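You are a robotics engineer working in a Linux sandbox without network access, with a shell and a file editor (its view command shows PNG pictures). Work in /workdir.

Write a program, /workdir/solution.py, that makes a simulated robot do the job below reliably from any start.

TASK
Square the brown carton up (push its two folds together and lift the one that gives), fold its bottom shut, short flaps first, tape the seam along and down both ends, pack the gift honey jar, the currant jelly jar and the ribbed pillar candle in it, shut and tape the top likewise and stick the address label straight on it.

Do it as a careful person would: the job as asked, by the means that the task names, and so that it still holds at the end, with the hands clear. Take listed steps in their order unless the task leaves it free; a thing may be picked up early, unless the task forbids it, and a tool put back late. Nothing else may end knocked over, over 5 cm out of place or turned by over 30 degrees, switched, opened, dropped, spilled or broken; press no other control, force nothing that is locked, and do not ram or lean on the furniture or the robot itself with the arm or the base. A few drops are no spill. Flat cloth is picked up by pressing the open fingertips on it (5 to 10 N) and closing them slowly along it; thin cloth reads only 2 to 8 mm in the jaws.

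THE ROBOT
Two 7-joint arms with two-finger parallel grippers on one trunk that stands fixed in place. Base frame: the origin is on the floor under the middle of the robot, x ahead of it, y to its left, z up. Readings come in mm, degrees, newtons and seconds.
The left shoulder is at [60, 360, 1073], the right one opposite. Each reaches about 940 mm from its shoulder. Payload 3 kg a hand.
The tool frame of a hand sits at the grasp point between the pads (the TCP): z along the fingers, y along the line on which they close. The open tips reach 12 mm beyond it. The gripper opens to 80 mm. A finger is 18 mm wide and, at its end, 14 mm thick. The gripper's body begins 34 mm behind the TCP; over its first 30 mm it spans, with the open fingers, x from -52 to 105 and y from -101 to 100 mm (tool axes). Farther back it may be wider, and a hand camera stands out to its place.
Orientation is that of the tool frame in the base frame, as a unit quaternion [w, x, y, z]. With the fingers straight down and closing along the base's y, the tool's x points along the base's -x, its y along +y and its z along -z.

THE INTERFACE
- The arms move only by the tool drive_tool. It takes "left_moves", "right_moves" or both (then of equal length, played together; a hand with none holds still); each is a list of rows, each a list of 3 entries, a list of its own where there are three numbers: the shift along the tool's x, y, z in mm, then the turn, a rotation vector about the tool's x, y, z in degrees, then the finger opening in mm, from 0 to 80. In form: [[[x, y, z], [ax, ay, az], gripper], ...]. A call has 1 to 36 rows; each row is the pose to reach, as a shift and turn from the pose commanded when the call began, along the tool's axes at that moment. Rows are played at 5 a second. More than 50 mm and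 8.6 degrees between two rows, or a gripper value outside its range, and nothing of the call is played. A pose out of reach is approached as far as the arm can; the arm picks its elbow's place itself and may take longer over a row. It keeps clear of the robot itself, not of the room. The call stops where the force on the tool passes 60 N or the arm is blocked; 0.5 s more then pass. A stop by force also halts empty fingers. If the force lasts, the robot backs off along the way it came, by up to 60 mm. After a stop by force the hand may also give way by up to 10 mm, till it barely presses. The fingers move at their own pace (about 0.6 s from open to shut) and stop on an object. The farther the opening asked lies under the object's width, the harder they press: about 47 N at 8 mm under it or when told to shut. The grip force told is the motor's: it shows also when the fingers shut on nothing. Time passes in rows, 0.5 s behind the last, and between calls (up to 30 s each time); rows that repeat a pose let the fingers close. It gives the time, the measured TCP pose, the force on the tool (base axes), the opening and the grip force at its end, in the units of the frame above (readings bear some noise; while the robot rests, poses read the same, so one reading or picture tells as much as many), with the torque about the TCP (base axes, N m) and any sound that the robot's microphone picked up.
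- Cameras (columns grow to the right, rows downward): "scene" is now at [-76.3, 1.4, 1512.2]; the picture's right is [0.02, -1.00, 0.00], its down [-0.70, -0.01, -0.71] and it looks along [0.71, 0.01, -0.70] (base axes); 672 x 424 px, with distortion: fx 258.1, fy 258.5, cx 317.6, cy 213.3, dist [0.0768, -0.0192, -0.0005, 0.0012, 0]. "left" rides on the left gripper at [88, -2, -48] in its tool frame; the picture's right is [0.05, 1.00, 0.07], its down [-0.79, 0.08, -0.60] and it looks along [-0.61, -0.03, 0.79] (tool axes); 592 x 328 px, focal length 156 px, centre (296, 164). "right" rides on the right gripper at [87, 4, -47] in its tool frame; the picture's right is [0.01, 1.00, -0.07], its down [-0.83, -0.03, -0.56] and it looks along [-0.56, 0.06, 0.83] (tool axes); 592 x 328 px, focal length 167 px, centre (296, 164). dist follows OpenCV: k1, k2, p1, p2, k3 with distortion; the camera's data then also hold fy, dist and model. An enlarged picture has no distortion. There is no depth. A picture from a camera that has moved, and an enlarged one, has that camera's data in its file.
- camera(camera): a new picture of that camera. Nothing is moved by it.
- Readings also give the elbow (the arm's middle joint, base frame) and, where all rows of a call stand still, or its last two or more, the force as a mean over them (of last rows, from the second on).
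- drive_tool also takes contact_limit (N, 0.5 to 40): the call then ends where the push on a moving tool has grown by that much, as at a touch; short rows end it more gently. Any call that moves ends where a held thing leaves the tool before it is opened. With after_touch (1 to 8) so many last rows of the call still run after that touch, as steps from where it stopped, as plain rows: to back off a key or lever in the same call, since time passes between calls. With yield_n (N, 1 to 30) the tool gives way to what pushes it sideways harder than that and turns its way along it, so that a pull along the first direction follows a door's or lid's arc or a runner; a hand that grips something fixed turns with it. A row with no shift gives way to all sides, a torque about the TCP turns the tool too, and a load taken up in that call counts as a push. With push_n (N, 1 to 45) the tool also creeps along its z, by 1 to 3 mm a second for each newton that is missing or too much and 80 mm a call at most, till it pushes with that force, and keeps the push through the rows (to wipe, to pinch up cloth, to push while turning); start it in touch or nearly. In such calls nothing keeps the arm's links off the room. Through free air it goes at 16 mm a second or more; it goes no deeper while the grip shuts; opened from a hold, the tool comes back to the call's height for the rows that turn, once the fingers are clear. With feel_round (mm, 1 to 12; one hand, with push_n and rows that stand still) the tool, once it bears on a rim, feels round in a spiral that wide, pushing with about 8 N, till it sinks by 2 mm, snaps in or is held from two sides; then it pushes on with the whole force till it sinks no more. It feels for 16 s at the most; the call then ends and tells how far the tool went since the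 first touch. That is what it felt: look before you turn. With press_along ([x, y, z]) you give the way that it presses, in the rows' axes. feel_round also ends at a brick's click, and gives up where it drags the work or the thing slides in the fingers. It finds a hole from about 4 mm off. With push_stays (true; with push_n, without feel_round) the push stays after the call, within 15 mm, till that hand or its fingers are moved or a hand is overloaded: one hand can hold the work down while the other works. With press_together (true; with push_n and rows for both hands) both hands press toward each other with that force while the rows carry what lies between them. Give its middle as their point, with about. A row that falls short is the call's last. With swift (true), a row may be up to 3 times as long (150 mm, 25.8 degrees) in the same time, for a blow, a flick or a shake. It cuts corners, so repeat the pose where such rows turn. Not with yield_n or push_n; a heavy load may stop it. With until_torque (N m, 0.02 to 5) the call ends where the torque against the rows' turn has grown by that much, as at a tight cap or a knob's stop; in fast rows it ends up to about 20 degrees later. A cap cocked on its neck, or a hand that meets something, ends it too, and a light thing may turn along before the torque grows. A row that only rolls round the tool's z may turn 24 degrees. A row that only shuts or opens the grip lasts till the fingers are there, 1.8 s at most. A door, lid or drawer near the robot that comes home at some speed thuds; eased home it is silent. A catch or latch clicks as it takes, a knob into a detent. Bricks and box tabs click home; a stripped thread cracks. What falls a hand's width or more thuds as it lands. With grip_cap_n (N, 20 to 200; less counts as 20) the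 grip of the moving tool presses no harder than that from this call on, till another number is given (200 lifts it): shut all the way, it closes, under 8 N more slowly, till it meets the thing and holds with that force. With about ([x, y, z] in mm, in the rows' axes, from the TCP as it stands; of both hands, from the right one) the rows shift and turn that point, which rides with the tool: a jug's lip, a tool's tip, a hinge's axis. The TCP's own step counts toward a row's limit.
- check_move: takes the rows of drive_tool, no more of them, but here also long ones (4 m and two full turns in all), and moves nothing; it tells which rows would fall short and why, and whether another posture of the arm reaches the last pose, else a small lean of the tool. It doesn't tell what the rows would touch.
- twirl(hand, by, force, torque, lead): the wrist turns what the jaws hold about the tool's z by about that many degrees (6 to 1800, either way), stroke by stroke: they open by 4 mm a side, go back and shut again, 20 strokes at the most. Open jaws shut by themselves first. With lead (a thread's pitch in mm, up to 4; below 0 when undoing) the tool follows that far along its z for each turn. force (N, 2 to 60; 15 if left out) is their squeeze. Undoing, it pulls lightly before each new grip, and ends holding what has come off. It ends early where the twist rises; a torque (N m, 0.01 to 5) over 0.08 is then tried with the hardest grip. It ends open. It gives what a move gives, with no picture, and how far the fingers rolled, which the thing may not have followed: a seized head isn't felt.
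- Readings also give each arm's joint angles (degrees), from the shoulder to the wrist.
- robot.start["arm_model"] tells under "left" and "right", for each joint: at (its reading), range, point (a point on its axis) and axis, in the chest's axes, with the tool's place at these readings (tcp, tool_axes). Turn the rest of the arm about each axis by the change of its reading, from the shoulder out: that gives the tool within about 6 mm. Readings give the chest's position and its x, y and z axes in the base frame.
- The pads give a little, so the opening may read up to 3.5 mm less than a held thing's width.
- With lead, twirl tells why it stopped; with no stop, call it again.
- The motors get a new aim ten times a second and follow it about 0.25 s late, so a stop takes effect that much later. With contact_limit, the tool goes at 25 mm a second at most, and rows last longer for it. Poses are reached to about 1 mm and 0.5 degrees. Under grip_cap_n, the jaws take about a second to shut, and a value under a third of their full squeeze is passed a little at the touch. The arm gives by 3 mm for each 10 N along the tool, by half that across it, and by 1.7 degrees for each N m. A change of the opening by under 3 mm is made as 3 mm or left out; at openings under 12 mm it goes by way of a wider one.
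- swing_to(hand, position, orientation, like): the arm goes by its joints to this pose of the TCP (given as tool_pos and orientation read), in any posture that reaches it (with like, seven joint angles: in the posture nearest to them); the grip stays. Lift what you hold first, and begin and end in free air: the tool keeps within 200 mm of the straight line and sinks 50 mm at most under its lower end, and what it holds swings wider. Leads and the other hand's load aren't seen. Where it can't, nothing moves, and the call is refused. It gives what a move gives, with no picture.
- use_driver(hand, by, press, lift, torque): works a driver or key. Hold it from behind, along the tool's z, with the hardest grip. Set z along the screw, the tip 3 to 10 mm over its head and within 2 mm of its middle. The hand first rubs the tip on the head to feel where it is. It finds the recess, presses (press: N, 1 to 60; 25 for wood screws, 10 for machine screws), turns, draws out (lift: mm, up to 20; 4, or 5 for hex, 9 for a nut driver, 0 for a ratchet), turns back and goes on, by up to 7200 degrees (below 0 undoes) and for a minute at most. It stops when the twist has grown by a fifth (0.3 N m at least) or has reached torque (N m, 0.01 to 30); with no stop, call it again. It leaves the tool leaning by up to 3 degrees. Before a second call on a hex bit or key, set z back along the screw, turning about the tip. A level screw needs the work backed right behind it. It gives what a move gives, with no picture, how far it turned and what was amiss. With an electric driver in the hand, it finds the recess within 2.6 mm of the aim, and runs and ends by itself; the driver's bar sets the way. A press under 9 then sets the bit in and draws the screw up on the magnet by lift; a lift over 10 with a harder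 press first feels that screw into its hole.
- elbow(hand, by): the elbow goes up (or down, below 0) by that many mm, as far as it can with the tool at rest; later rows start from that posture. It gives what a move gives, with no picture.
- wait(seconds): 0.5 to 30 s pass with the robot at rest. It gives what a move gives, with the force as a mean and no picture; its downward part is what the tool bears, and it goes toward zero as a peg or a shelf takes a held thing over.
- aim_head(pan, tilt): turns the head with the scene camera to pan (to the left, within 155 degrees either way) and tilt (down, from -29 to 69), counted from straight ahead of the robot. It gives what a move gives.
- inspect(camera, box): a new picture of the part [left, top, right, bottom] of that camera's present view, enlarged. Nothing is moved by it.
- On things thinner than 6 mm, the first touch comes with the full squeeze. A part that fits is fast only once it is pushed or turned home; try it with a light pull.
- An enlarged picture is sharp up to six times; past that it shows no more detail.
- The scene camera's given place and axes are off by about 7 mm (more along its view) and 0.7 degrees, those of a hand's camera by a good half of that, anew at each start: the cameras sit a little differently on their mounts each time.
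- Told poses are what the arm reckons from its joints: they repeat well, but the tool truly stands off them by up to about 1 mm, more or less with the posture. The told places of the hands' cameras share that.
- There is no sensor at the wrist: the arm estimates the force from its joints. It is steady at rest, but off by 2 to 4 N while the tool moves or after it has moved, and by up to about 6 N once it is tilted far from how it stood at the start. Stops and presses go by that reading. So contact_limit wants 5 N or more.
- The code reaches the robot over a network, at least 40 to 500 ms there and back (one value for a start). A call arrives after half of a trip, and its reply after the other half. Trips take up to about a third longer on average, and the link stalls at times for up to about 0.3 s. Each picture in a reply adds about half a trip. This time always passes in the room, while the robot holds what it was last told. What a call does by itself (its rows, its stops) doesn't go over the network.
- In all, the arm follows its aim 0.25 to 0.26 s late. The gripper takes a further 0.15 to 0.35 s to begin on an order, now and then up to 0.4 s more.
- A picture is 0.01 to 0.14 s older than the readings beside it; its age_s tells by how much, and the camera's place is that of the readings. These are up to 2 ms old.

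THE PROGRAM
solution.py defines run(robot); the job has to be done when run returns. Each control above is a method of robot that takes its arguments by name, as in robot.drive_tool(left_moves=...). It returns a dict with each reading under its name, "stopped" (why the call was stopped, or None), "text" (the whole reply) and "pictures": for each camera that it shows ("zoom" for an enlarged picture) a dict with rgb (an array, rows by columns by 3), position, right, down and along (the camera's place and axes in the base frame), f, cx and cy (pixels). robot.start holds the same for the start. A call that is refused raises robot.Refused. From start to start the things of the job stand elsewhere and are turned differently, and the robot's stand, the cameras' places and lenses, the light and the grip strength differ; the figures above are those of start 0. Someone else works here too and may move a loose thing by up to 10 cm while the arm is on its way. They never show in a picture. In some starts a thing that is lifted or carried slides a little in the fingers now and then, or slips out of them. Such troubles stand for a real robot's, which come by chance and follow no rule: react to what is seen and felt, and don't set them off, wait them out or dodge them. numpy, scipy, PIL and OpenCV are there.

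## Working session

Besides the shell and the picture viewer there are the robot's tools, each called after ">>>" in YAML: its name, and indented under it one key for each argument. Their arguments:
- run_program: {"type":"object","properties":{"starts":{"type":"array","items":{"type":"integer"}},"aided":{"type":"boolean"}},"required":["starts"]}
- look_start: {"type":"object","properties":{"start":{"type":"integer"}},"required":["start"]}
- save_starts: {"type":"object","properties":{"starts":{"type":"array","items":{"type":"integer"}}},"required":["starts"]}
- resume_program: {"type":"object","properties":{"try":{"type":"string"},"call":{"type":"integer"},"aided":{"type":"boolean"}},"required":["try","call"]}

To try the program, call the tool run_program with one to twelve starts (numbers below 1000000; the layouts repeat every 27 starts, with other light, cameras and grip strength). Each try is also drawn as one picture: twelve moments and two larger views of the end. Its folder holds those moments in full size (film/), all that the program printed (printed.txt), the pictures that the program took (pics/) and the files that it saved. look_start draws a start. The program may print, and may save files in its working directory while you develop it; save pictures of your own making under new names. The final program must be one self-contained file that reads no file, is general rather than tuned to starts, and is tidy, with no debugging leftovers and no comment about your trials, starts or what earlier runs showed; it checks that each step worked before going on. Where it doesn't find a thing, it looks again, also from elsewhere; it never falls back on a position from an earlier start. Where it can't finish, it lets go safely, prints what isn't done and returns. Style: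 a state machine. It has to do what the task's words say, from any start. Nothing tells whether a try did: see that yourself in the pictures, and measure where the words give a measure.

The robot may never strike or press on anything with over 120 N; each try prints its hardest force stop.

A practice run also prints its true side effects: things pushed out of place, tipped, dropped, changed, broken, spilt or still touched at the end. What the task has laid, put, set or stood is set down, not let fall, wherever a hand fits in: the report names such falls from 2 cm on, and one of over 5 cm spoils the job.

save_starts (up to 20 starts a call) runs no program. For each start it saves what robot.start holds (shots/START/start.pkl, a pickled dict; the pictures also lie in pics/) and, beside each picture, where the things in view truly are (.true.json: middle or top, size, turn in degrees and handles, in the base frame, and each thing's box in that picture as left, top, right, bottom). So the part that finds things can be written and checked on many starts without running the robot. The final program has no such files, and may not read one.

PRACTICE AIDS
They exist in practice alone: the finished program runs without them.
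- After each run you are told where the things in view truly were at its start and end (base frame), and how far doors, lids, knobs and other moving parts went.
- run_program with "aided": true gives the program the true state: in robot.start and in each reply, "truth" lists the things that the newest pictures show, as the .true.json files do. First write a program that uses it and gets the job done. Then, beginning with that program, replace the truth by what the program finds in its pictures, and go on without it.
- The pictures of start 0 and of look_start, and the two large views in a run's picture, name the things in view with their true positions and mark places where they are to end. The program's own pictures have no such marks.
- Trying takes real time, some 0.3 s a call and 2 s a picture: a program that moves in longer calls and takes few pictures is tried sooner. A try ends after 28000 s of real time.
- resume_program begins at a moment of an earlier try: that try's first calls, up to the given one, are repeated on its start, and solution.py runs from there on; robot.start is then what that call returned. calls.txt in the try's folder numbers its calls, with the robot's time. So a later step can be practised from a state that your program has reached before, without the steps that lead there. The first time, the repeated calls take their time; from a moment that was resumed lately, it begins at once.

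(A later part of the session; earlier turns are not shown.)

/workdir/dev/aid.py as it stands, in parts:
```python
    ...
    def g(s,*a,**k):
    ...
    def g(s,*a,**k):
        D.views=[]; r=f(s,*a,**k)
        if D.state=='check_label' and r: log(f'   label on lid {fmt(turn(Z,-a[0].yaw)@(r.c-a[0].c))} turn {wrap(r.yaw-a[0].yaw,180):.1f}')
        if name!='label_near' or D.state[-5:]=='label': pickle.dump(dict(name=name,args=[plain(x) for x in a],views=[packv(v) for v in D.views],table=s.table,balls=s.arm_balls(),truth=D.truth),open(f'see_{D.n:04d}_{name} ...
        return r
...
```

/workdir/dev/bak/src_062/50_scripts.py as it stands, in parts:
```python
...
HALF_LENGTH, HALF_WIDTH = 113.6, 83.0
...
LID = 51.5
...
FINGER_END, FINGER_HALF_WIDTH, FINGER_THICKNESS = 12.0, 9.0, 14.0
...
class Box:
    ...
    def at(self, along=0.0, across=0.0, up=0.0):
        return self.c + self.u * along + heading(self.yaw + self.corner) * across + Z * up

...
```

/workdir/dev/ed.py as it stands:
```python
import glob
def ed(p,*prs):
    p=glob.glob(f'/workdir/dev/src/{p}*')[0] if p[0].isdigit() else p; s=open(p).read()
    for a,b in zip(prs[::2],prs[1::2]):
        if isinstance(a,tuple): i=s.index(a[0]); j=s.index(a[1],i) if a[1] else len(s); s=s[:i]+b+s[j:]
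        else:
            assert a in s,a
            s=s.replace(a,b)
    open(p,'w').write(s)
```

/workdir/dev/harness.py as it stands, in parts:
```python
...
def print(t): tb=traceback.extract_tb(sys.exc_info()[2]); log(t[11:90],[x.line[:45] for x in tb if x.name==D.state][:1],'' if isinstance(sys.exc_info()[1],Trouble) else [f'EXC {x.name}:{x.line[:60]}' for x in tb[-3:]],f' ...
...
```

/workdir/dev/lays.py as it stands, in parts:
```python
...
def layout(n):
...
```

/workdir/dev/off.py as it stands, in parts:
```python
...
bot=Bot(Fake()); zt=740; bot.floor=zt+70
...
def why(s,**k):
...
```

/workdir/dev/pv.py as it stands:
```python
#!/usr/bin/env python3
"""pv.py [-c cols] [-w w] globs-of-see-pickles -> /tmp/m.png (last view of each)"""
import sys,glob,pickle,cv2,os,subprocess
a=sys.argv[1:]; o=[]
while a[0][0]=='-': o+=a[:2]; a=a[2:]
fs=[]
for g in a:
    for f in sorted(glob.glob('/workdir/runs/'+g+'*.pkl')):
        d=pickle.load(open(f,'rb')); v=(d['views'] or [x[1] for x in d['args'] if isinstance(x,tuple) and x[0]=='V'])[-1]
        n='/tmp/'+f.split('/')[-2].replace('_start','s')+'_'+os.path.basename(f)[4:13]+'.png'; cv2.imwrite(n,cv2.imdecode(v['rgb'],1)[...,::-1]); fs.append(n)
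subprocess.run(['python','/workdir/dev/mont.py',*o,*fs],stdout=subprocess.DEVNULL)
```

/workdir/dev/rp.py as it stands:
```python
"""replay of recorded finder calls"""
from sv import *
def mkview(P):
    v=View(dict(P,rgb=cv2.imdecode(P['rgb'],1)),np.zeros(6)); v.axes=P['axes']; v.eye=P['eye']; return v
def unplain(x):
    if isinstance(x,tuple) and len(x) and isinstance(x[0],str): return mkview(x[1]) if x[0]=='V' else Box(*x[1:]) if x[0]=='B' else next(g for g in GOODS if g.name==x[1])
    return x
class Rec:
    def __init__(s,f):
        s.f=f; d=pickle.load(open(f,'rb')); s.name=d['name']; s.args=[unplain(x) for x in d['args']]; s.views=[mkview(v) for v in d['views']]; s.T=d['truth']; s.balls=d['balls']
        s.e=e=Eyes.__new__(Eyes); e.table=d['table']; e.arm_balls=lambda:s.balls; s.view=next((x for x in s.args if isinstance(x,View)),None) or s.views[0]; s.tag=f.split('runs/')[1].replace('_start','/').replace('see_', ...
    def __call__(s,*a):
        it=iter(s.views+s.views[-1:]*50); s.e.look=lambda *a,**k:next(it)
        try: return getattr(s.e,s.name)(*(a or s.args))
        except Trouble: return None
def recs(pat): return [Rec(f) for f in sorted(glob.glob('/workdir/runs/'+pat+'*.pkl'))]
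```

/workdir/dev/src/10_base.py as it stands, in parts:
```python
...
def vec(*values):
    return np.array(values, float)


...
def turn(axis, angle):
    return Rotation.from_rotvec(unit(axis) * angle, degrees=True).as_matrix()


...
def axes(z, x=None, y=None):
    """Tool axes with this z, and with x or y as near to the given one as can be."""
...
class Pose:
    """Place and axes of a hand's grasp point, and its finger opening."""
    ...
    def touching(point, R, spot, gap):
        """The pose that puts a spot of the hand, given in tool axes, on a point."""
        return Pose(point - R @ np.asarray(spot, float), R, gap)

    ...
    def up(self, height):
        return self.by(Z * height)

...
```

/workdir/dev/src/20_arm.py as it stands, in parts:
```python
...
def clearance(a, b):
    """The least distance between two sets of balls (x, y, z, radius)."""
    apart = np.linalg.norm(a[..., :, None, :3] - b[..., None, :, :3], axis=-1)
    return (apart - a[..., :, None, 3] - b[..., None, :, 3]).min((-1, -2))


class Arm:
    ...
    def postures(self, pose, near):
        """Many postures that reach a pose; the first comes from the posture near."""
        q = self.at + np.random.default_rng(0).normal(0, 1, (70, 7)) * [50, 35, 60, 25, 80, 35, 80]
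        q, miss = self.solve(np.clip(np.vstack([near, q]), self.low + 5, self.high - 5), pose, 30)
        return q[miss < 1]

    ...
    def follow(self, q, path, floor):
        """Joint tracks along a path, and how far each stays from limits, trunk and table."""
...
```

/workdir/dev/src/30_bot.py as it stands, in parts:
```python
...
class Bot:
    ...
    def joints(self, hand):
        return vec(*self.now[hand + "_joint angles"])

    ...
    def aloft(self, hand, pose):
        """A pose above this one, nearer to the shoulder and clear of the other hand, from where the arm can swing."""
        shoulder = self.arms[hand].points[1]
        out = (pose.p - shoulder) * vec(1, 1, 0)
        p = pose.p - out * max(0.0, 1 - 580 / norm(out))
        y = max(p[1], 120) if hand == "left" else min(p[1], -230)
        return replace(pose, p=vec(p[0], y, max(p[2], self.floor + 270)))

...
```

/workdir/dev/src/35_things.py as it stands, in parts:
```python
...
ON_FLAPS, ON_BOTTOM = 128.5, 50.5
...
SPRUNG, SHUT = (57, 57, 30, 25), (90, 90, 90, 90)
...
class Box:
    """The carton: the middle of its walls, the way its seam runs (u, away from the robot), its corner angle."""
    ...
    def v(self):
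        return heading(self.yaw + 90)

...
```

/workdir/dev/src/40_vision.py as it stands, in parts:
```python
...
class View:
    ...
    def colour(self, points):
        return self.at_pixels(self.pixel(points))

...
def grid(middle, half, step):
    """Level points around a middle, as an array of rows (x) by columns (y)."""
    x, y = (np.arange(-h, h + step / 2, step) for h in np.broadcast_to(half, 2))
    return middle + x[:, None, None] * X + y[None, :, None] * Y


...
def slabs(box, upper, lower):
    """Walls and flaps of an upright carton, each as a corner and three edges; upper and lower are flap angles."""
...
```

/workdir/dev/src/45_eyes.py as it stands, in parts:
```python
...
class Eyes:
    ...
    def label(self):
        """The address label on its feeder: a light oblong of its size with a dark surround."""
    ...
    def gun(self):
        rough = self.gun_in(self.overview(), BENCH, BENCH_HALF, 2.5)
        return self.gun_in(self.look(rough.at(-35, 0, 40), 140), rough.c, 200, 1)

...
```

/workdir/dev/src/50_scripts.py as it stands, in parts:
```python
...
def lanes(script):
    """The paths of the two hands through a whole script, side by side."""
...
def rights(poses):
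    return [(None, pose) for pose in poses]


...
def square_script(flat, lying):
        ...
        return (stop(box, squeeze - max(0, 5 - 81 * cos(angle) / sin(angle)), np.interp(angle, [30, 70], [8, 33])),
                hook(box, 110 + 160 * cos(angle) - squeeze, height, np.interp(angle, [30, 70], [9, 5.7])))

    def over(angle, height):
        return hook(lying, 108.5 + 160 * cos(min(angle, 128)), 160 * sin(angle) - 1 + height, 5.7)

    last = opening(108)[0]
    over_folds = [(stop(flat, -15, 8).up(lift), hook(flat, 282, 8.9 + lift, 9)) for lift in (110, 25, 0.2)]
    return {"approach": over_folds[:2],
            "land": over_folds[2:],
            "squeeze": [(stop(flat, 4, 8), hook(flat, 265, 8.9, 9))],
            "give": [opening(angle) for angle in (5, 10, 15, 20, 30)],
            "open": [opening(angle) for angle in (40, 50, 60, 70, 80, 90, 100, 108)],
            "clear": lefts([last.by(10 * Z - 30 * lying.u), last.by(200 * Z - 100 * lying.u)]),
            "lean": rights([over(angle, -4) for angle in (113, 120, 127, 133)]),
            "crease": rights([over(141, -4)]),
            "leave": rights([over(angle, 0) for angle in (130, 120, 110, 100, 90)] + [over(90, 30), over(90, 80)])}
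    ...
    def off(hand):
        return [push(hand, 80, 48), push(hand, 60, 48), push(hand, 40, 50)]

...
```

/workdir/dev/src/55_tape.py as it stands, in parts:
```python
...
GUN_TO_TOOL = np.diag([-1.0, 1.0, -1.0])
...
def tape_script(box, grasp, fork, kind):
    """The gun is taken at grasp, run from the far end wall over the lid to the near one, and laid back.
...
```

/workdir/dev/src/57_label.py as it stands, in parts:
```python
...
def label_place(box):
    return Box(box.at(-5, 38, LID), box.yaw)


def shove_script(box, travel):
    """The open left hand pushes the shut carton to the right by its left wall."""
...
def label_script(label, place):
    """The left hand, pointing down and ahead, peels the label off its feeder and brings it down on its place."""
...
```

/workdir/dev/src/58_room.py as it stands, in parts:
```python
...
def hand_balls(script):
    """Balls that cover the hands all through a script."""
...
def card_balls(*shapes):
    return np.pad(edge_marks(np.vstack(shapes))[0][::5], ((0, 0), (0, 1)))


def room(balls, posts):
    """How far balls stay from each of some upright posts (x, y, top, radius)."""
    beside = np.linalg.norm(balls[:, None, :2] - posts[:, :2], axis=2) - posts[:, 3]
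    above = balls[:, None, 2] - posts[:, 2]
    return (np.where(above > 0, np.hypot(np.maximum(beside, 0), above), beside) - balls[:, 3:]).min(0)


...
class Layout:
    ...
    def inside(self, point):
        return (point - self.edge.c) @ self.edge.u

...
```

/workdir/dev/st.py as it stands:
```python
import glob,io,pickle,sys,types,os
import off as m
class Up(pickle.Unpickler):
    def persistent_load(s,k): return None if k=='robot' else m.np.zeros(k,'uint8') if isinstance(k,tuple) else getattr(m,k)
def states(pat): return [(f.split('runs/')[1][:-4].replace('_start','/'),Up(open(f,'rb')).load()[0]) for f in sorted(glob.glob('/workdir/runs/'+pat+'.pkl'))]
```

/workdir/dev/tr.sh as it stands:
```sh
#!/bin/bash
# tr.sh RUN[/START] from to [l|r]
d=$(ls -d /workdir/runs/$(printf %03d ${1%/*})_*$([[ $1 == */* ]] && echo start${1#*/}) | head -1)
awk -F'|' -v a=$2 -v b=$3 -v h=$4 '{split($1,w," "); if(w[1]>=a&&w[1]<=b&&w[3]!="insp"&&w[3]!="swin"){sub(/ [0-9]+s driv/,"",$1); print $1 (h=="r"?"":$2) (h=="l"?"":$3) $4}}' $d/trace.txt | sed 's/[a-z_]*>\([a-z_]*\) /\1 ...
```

```bash
cd /workdir/dev; cat > e1.py <<'EOF'
from ed import ed
ed('55','''    aside = gun(50, 60, across=-230)
''','''    aside, drawn_in = gun(50, 60, across=-230), Pose(vec(600, -560, lifted.p[2] + 50), GUN_TO_TOOL, 0)
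''','rights([aside, gun(40, -58','rights([drawn_in, aside, gun(40, -58','aside, lifted])','aside, drawn_in, lifted])')
EOF
python e1.py; cat > t7.py <<'EOF'
from st import *
import off
from off import *
from multiprocessing import Pool
(n,j),=states('087_start5/st_0253_fetch_gun'); off.bot=j.bot
A=j.bot.arms['right']
def one(a):
    box=Box(vec(*a[:2],748+a[2]),a[3]); o=[]
    for x,y,yaw in ((788,-660,28),(740,-500,-15),(750,-632,-51),(696,-766,3),(692,-625,40),(810,-640,-40)):
        grasp = Pose(vec(x,y,776), turn(Z,yaw) @ GUN_TO_TOOL, 0)
        s=tape_script(box, grasp, j.bot.aim["left"], 0)
        path=lanes(s)['right']; path=[j.bot.aloft('right',path[0])]+path
        q=A.postures(path[0],j.bot.joints('right')); tr,mg=A.follow(q,path,j.bot.floor); o+=[int(mg.max())]
    return a,o
for r in Pool(2).map(one,[(*c,h,yaw) for c in ((694,-148),(645,-140),(660,-200),(640,-250)) for h in (ON_FLAPS,) for yaw in (-20,-26,-31)]+[(645,-140,ON_BOTTOM,-31),(700,-150,ON_BOTTOM,-22)]): print(r)
EOF
time python t7.py
```

```text
((694, -148, 128.5, -20), [14, 14, 15, 14, 15, 5])
((694, -148, 128.5, -26), [15, 15, 15, 15, 15, 5])
((694, -148, 128.5, -31), [5, 5, 5, 5, 5, 5])
((645, -140, 128.5, -20), [7, 7, 7, 7, 7, 5])
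((645, -140, 128.5, -26), [8, 8, 8, 8, 8, 5])
((645, -140, 128.5, -31), [-10, -10, -10, -10, -10, -10])
((660, -200, 128.5, -20), [4, 3, 6, 6, 6, 3])
((660, -200, 128.5, -26), [6, 6, 6, 6, 6, 4])
((660, -200, 128.5, -31), [8, 8, 8, 8, 8, 5])
((640, -250, 128.5, -20), [-10, -13, 0, 0, 0, 0])
((640, -250, 128.5, -26), [1, -3, 0, 0, 1, 0])
((640, -250, 128.5, -31), [1, 1, 2, 2, 2, 2])
((645, -140, 50.5, -31), [8, 8, 10, 9, 10, 4])
((700, -150, 50.5, -22), [19, 19, 20, 20, 20, 5])
real	0m7.439s
user	0m12.774s
sys	0m0.152s
```

```bash
cd /workdir/dev; cat > e1.py <<'EOF'
from ed import ed
ed('57',('def shove_script','def label_script'),'''def shove_script(box, travel):
    """The open right hand draws the shut carton to the right by its left wall."""
    def fingers(travel):
        point = box.at(0, HALF_WIDTH - travel, LID - 28)
        return Pose.touching(point, axes(-Z, x=-box.v), (FINGER_HALF_WIDTH, 0, FINGER_END), 80)

    return {"approach": rights([fingers(-10).up(60)]),
            "push": rights([fingers(-10), fingers(travel)]),
            "leave": rights([fingers(travel - 10), fingers(travel - 10).up(70)])}


''')
EOF
python e1.py; cat > t7.py <<'EOF'
from st import *
import off
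from off import *
(n,j),=states('087_start6/st_0583_make_room'); off.bot=j.bot
for t in (20,60,100,140): print(t,j.box.c,why(shove_script(j.box,t)),room(hand_balls(shove_script(j.box,t)),j.layout.fixtures).min())
for n,j in states('087*/st_*_square')+states('086*1[47]/st_*_square')+states('086*t1/st_*_square'):
    off.bot=j.bot; box=Box(j.layout.spot+vec(0,-5,ON_BOTTOM),-29)
    script = label_script(j.label, label_place(box))
    hand = hand_balls({part: script[part] for part in ("approach", "reach")})
    t=next(travel for travel in range(0,500,10) if clearance(card_balls(slabs(replace(box, c=box.at(0, -travel)), SHUT, SHUT)), hand)>12)
    b2=replace(box,c=box.at(0,-t-10*(t>0)))
    print(n[:7],box.c[:2],j.label.c[:2],int(j.label.yaw),t,int(j.layout.inside(b2.c)),int(room(hand_balls(shove_script(box,t)),j.layout.fixtures).min()),int(room(card_balls(slabs(b2,SHUT,SHUT)),j.layout.fixtures).min()),why(label_script(j.label, label_place(b2))))
EOF
python t7.py; ./tr.sh 87/3 312 323;  ./tr.sh 87/7 330 338; sed -n '/^def spread_script/,/^def short_flaps/p' src/50_scripts.py
```

```text
20 [ 676. -181.  797.] 22 | right 52 (j2 52 @push0; trunk 90 @aloft) 36.17789520196518
60 [ 676. -181.  797.] 22 | right 52 (j2 52 @push0; trunk 90 @aloft) 36.17789520196518
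100 [ 676. -181.  797.] 22 | right 52 (j2 52 @push0; trunk 90 @aloft) 36.17789520196518
140 [ 676. -181.  797.] 22 | right 52 (j2 52 @push0; trunk 90 @aloft) 36.17789520196518
087/0/s [ 680. -155.] [832.  15.] 5 0 123 47 80 22 | left 28 (j5 28 @leave0; trunk 64 @aloft)
087/10/ [ 680. -155.] [824. 144.] 3 0 125 143 177 22 | left 24 (j5 24 @leave1; trunk 78 @aloft)
087/11/ [ 670. -155.] [855. 105.] -24 0 122 131 174 22 | left 25 (j2 25 @reach0; trunk 133 @lay0)
087/12/ [ 650. -165.] [793. -45.] -3 30 112 8 70 22 | left 23 (j5 23 @leave1; trunk 64 @aloft)
087/13/ [ 660. -195.] [781. -67.] 9 70 83 2 108 22 | left 23 (j5 23 @leave1; trunk 55 @lay3)
087/2/s [ 660. -155.] [849.  10.] -27 0 150 65 91 22 | left 24 (j2 24 @reach0; trunk 134 @lay0)
087/3/s [ 660. -155.] [860. -32.] -7 0 129 51 57 22 | left 25 (j5 25 @leave1; trunk 69 @aloft)
087/4/s [ 680. -155.] [798.  15.] 7 20 104 26 94 22 | left 26 (j5 26 @leave1; trunk 66 @aloft)
087/5/s [ 680. -155.] [828.  25.] 5 0 124 51 86 22 | left 23 (j5 23 @leave1; trunk 69 @aloft)
087/6/s [ 670. -185.] [ 871. -103.] -3 40 97 41 76 15 | left 15 (j4 15 @peel0; trunk 60 @lay3)
087/7/s [ 660. -155.] [860.  44.] -12 0 120 96 124 22 | left 25 (j5 26 @leave1; trunk 79 @aloft)
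087/9/s [ 690. -155.] [902. 123.] -4 0 109 163 108 22 | left 24 (j5 24 @leave1; trunk 88 @aloft)
086/14/ [ 670. -195.] [850. -82.] -17 0 92 32 38 22 | left 27 (j2 27 @reach0; trunk 76 @aloft)
086/17/ [ 690. -155.] [870. 162.] 1 0 103 175 129 22 | left 27 (j5 27 @leave0; trunk 83 @aloft)
086/1/s [ 660. -155.] [831.  10.] -35 0 131 56 76 22 | left 23 (j2 23 @reach0; trunk 131 @lay0)
312 bear l* 657,-57,908 F-4,4,9 T-0.1,0,0 g3.4/23 r 622,-321,971 F-1,0,0 T0.1,-0.1,0 g0/17 
313 bear l* 657,-57,908 F-5,5,12 T0,0,0 g3.4/22 r 622,-321,971 F-1,0,0 T0.2,-0.1,0 g0/18 
314 spread enter l 657,-57,908 F-4,5,13 T0,0,0 g3.4/22 r* 674,-224,911 F0,1,1 T0,0,0 g0/17 
315 gently bend right l 658,-58,908 F0,1,11 T-0.2,0,-0.2 g3.4/22 r* 645,-283,821 F-4,0,5 T-0.1,-0.2,0.1 g0/18 
316 spread off right l 658,-58,908 F-1,2,12 T-0.3,0,-0.1 g3.4/22 r* 651,-268,898 F-1,0,1 T0.1,0,0.1 g0/18 
317 spread anchor l 658,-58,908 F-1,2,11 T-0.3,0,-0.2 g3.4/22 r* 651,-235,851 F0,2,0 T-0.1,0,0.1 g59.5/0 
318 bear l 658,-58,908 F0,1,11 T-0.3,0,-0.2 g3.4/22 r* 652,-234,848 F1,5,5 T0.1,-0.1,-0.1 g59.6/0 
319 bear l 658,-58,908 F0,1,11 T-0.3,0,-0.2 g3.4/22 r* 654,-233,844 F3,7,12 T0,-0.3,-0.2 g59.5/0 
320 bear l 658,-58,908 F1,0,10 T-0.3,0,-0.2 g3.4/22 r* 654,-233,843 F2,9,21 T-0.1,-0.4,-0.5 g59.5/0 
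321 bear l 658,-58,908 F2,0,10 T-0.3,0,-0.2 g3.4/22 r* 655,-233,842 F1,10,26 T-0.1,-0.5,-0.6 g59.5/0 
322 bear l 658,-58,908 F2,0,10 T-0.2,0,-0.2 g3.4/22 r* 655,-232,842 F0,9,29 T-0.1,-0.5,-0.7 g59.5/0 
323 616s wait back_off l 658,-58,908 F2,0,10 T-0.3,0,-0.2 g3.4/22 r 655,-232,842 F0,10,29 T-0.1,-0.5,-0.7 g59.5/0 
330 spread enter l 656,-58,917 F-4,2,12 T0.2,0.1,-0.1 g3.4/26 r* 673,-225,920 F0,0,1 T-0.1,-0.3,-0.2 g0/20 
331 gently bend right l 656,-59,917 F-2,-1,10 T0.1,0.2,-0.4 g3.4/26 r* 644,-284,833 F1,0,9 T-0.2,-0.2,-0.1 g0/20 
332 spread off right l 656,-59,917 F-1,-1,11 T0.1,0.1,-0.4 g3.4/26 r* 649,-270,907 F0,0,0 T0.1,-0.1,-0.1 g0/21 
333 spread anchor l 656,-59,917 F-1,-1,10 T0.1,0.1,-0.3 g3.4/26 r* 650,-238,861 F-1,-2,5 T0,0.1,0.1 g59.7/0 
334 bear l 656,-59,917 F0,-1,10 T0,0,-0.3 g3.4/26 r* 650,-238,860 F-3,0,18 T0.1,0.4,0.1 g60/1 
335 bear l 656,-59,917 F0,-2,10 T0.1,0.1,-0.3 g3.4/26 r* 652,-236,856 F-2,3,16 T0,0,-0.2 g59.7/0 
336 bear l 656,-59,917 F1,-2,10 T0.1,0.1,-0.3 g3.4/26 r* 652,-236,855 F-2,5,26 T0,0.1,-0.1 g59.7/0 
337 jaws l* 656,-60,917 F-1,0,0 T0.2,-0.1,0 g43.3/0 r 652,-237,855 F-4,3,27 T0,0,-0.2 g59.7/0 
338 gently bend left l* 693,11,852 F-2,0,6 T-0.2,0.3,-0.1 g43.7/1 r 652,-236,855 F-2,5,25 T-0.2,-0.1,-0.2 g59.7/1 
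def spread_script(found, box, for_packing):
    """Bends the right long flap out, so that a hand fits in; for packing also the left and the near one.

    The left hand pinches its flap, draws the carton from where it is found to box, and holds it for the right hand.
    Then the right hand holds it for the left.
    """
    def pinch(box):
        return Pose(box.on_flap(LEFT, 0, 70, CARD / 2, -45), axes(-Z, x=-box.u), 0)

    def right(angle):
        return Pose.touching(box.on_flap(RIGHT, angle, 62, 0, 45), axes(-Z, x=-box.v),
                             (FINGER_HALF_WIDTH, 0, FINGER_END), 0)

    def left(angle):
        return Pose.touching(box.on_flap(LEFT, angle, 60, 0, -45), axes(-Z, x=-box.u), (0, -22, FINGER_END), 44)

    def near(angle):
        return Pose.touching(box.on_flap(NEAR, angle, 66, 0, 62), axes(-Z, x=-box.u),
                             (FINGER_HALF_WIDTH, 0, FINGER_END), 0)

    script = {"approach": [(pinch(found).up(55).jaws(44), right(10).by(Z * 60 - box.v * 110))],
              "straddle": lefts([pinch(found).jaws(44)]),
              "draw": lefts([pinch(found).up(4), pinch(box).up(4), pinch(box).up(-2)]),
              "enter": rights([right(10).up(45), right(10)]),
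              "bend right": rights([right(-angle) for angle in range(0, 121, 15)]),
              "off right": rights([right(-90), right(-60), right(-40)])}
    if not for_packing:
        return {**script, "leave": [(pinch(box).up(60).jaws(44), right(-40).up(80))]}
    anchor = Pose.touching(box.at(30, -HALF_WIDTH, LONG_HINGE[1] + 1), axes(leaning(-box.v, 28), x=-box.v),
                           (FINGER_HALF_WIDTH, 0, FINGER_END), 60)
    return {**script,
            "anchor": rights([anchor.up(25), anchor.up(-3)]),
            "bend left": lefts([left(-angle) for angle in np.linspace(0, 100, 8)]),
            "off left": lefts([left(-80), left(-55), left(-35), left(-35).up(65), near(26).up(45), near(26)]),
            "bend near": lefts([near(angle) for angle in (0, -20, -42)]),
            "leave": lefts([near(-15), near(10)]) + [(near(10).up(70), anchor.by(Z * 110 - box.v * 40))]}


def short_flaps_script(found, box, first, flared, furthest):
```

```bash
cd /workdir/dev; cat > e1.py <<'EOF'
from ed import ed
ed('57','(FINGER_HALF_WIDTH, 0, FINGER_END), 80)','(FINGER_HALF_WIDTH, 0, FINGER_END), 56)')
ed('30','''        for _ in range(5):
            missing = push''','''        for _ in range(7):
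            missing = push''')
EOF
python e1.py; python pv.py -c 3 -w 520 '087_start12/see_026[0-2]_gun' '087_start12/see_0259_gun' '087_start12/see_0175_gun' '086_start13/see_02[89]?_gun' '084_start4/see_028?_gun'
```

```text
(no output)
```

View /tmp/m.png

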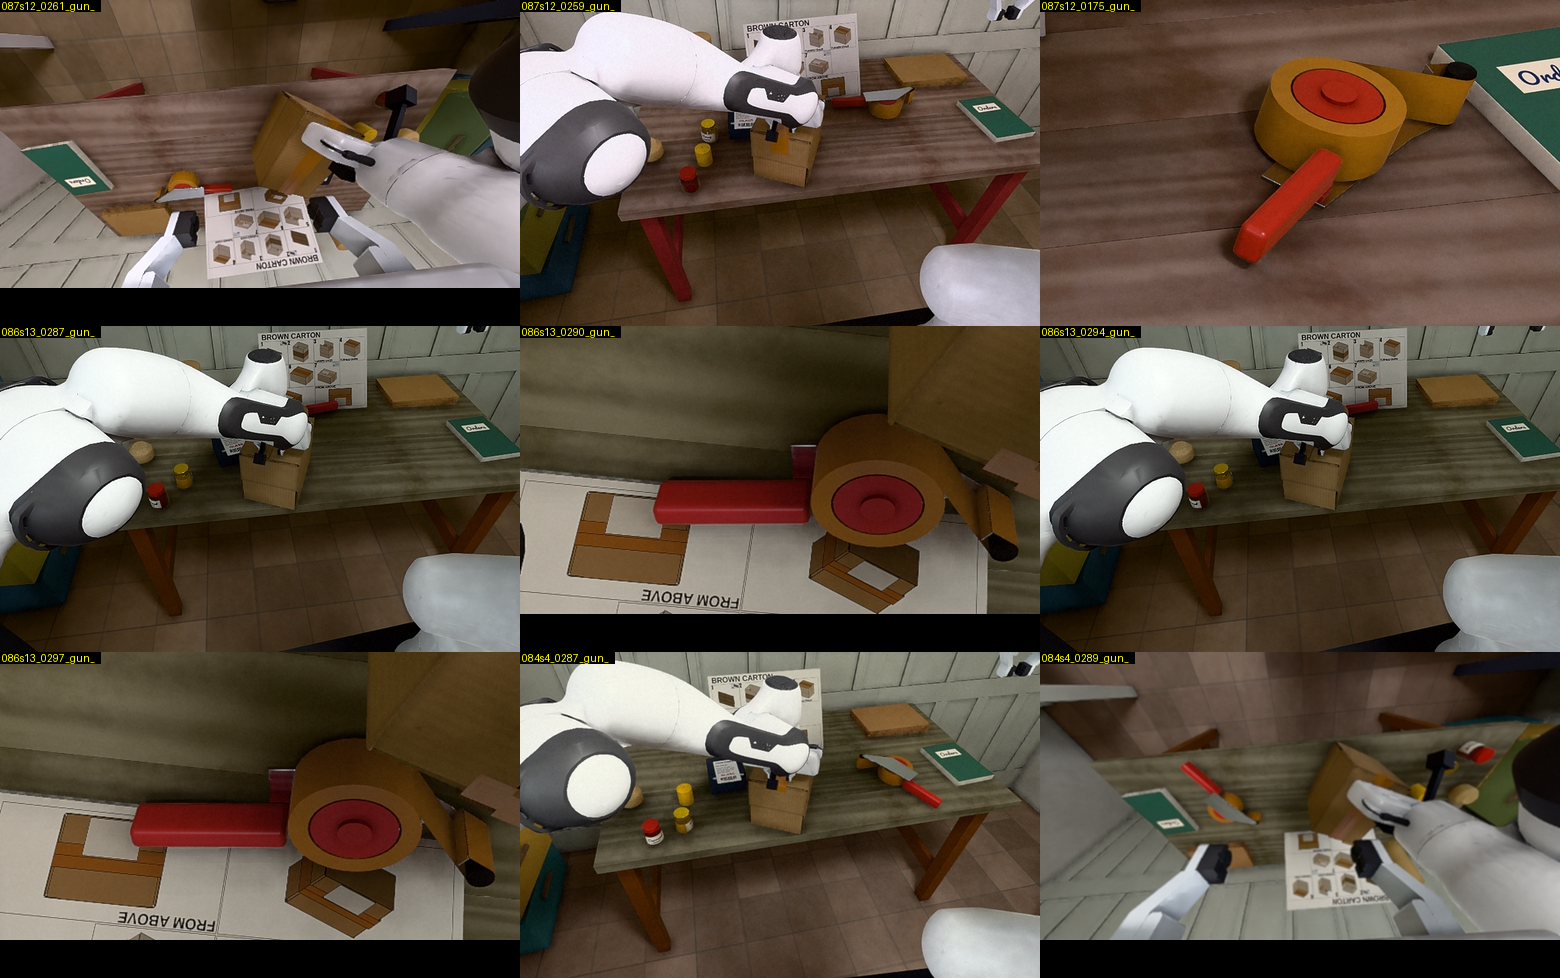

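```bash
cd /workdir/dev; sed -n '/^def fork_pose/,/^def flip_script/p' src/50_scripts.py; sed -n '1,/^def round_tops/p' src/40_vision.py | sed -n '/^def grid/,$p'
```

```text
def fork_pose(box, angle, gap, lift=0.0):
    """The left hand with one finger on the left long flap; at 90 degrees the other holds the right one."""
    point = box.on_flap(LEFT, angle, 62, aside=-85) - box.v * gap / 2
    return Pose.touching(point, axes(leaning(-box.u, 8), x=-box.u), (0, 0, FINGER_END), gap).up(lift + 1.2)


def long_flaps_script(box, flaps, sides, pitch):
    """Folds the long flaps over the short ones, which the right hand keeps down, since creases spring back.

    One hand or the other holds the carton all the time; the left ends holding both long flaps.
    """
    def scooping(wall, side, aside, pitch, spread):
        """The flap lies between the jaws of a leaning hand, whose outer finger lifts it and folds it over."""
        out = box.out(wall)
        R = turn(out, pitch) @ axes(leaning(out, 33), y=out * side)

        def pose(angle, reach, gap, corner=0.0):
            spot = (-FINGER_HALF_WIDTH * np.sign(round(R[2, 0], 3)), side * (gap / 2 + corner), FINGER_END)
            return Pose.touching(box.on_flap(wall, angle, reach, aside=aside), R, spot, gap)

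        lifting = [pose(angle, FLAP, 80).by(R[:, 2] * 28) for angle in np.linspace(spread - 5, -33, 4) if spread < -28]
        poses = lifting + [pose(-15, 56, 70), pose(0, 58, 60), pose(20, 58, 44), pose(40, 55, 40), pose(57, 54, 40),
                           pose(72, 40, 30, FINGER_THICKNESS), pose(90, 40, 0, FINGER_THICKNESS)]
        first = poses[0].by(out * (32 if lifting else 6))
        return [first.up(70), first], poses + [poses[-1].up(-5)]

    fork = partial(fork_pose, box)
    behind_left, left = scooping(LEFT, sides[0], -55, -pitch, flaps[2])
    behind_right, right = scooping(RIGHT, sides[1], 60, 0, flaps[3])
    keeper = Pose(box.at(0, -77.5, LONG_HINGE[1] + FINGER_END), axes(-Z, x=-box.v), 80)
    return {
        "approach": [(behind_left[0], keeper.up(110)), (behind_left[1], keeper.up(60))],
        "keep": rights([keeper.up(-2)]),
        "fold left": lefts(left),
        "behind right": rights([keeper.by(Z * 45 - box.v * 45)] + behind_right),
        "fold right": rights(right),
        "release": lefts([left[-1].by(Z * 70 + box.v * 40), fork(12, 60, 50)]),
        "fork": lefts([fork(12, 60), fork(30, 60), fork(45, 50), fork(60, 36), fork(75, 36), fork(90, 36),
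                       fork(90, 36, -6)]),
        "leave": rights([right[-1].by(Z * 80 - box.v * 40), right[-1].by(Z * 150 - box.v * 130)])}


def flip_script(box, goal, dips, kind):
def grid(middle, half, step):
    """Level points around a middle, as an array of rows (x) by columns (y)."""
    x, y = (np.arange(-h, h + step / 2, step) for h in np.broadcast_to(half, 2))
    return middle + x[:, None, None] * X + y[None, :, None] * Y


def ring(angles):
    return np.array([heading(angle) for angle in angles])


def contrast(a, b, faint=0.08):
    """How clearly two colours differ, from 0 to 1."""
    step = np.linalg.norm(a - b, axis=-1) ** 2
    return step / (step + faint ** 2)


def hue(colour):
    """From 0 for red to 1 for yellow; not a number where the colour is pale."""
    r, g, b = np.moveaxis(np.exp(colour), -1, 0)
    return (g - b) / np.where(r > 1.9 * np.minimum(g, b), np.maximum(r - b, 1), np.nan)


def is_red(colour):
    return hue(colour) < 0.3


def is_yellow(colour):
    return hue(colour) > 0.5


GLARE = math.log(240)
COLOURED = {HONEY: is_yellow, JELLY: is_red, CANDLE: is_yellow}


def broad(mask, radius):
    """The parts of a mask that a disc of this radius fits into."""
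    disc = cv2.getStructuringElement(cv2.MORPH_ELLIPSE, (2 * round(radius) + 1,) * 2)
    return cv2.morphologyEx(np.uint8(mask), cv2.MORPH_OPEN, disc)


def patches(mask, points, least):
    """The points of each connected patch of a mask, the largest first."""
    labels, count = ndimage.label(mask)
    sizes = np.bincount(labels.ravel())
    return [points[labels == i] for i in sorted(range(1, count + 1), key=lambda i: -sizes[i]) if sizes[i] >= least]


def rectangle(points):
    """Middle, direction, length and width of the least rectangle around level points."""
    (x, y), (a, b), angle = cv2.minAreaRect(np.float32(points[:, :2]))
    return vec(x, y, points[0, 2]), wrap(angle if a > b else angle + 90, 180), max(a, b), min(a, b)


def finger_pixels(view, pose, doubt):
    """Where the ends of a hand's white fingers are, and the pixels that show them."""
    def marks(side, spots):
        return np.array([pose.p + pose.R @ vec(FINGER_HALF_WIDTH, side * (pose.gap / 2 + y), z) for y, z in spots])

    heights = (-4, -1, 2, 5, 8)
    pairs = [((10.2, z), (7.6, z)) for z in heights] + [((12.6, z), (15.4, z)) for z in heights]
    pairs += [((y, 9.2), (y, 12.2)) for y in (10.4, 11, 11.6, 12.2)]

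    def match(side, shifts):
        inner, outer = (view.at_pixels(view.pixel(marks(side, spots)) + shifts[:, None]).min(-1) for spots in zip(*pairs))
        return np.tanh(0.6 * (inner - outer)).mean(1)

    scale = view.focal / ((pose.p - view.eye) @ view.axes[:, 2])
    shifts = grid(np.zeros(3), doubt, doubt / 45).reshape(-1, 3)[:, :2] * scale
    common = shifts[np.argmax(sum(ndimage.maximum_filter(match(side, shifts).reshape(91, 91), 5) for side in (1, -1)))]
    shifts = common + grid(np.zeros(3), 5, 0.2).reshape(-1, 3)[:, :2] * scale
    sightings = []
    for side in (1, -1):
        score, end = match(side, shifts), marks(side, [(11.4, 6)])[0]
        if score.max() > 0.25:
            sightings.append((end, view.pixel(end) + shifts[score.argmax()]))
    return sightings


def round_tops(view, places, radius, coloured, least):
```

```bash
cd /workdir/dev; cat > t7.py <<'EOF'
from rp import *
import re
for d in ('086_start1','086_start14','086_start17','087_start2','087_start6','087_start7','087_start4'):
    G=[r() for r in recs(d+'/see_*_gun')]; G=[g for g in G if g]
    a,b=G[0],G[-1]; print(d,turn(Z,-a.yaw)@(b.c-a.c),int(b.yaw-a.yaw),[re.search(r'r\* (\S+) .* (g\S+)',l).groups() for l in open(f'/workdir/runs/{d}/trace.txt') if re.search('tape>set_down>touch|fetch_gun>jaws',l)][:2])
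r=recs('087_start12/see_0175_gun')[0]; g=r(); v=r.view
ims=[]
for h in (40,53):
    P=g.at(0,0,h)+np.arange(-90,90,.5)[::-1,None,None]*g.v+np.arange(-180,180,.5)[None,:,None]*g.u
    im=np.exp(v.colour(P))[...,::-1].clip(0,255).astype('uint8').copy()
    for x in range(-160,180,20): cv2.line(im,(2*(x+180),0),(2*(x+180),360),(255,255,255) if x==0 else (120,120,120))
    for y in range(-80,90,20): cv2.line(im,(0,2*(90-y)),(720,2*(90-y)),(255,255,255) if y==0 else (120,120,120))
    ims.append(im)
out=[np.hstack(ims)]; ims=[]
for pat,c in (('087_start12/see_0259_gun',(870,-440)),('084_start4/see_0287_gun',(740,-570))):
    r=recs(pat)[0]; P=grid(vec(*c,r.e.table+42),(150,240),2/3)[::-1,::-1][:,:720]
    ims.append(np.exp(r.view.colour(P))[...,::-1].clip(0,255).astype('uint8'))
cv2.imwrite('/tmp/m.png',np.vstack(out+[np.hstack(ims)]))
EOF
python t7.py
```

```text
086_start1 [15.3  0.8  0. ] -2 [('660,-634,772', 'g22.0/28'), ('660,-634,776', 'g22.0/28')]
086_start14 [11.1  2.5  0. ] -1 [('726,-733,760', 'g22.0/29'), ('725,-732,762', 'g22.0/29')]
086_start17 [ 2.  -1.5  0. ] 0 [('791,-514,766', 'g22.0/25'), ('791,-515,766', 'g22.0/25')]
087_start2 [19.4  3.   0. ] -2 [('706,-664,778', 'g22.0/20'), ('707,-663,785', 'g22.0/20')]
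087_start6 [2.8 1.7 0. ] -3 [('696,-766,774', 'g22.2/38'), ('695,-767,774', 'g21.8/38')]
087_start7 [ 0.4 -0.8  0. ] -1 [('694,-626,776', 'g22.4/26'), ('692,-626,777', 'g22.0/26')]
087_start4 [ 1.1 -1.9  0. ] -2 [('779,-570,768', 'g21.8/62'), ('780,-570,767', 'g21.8/61')]
```

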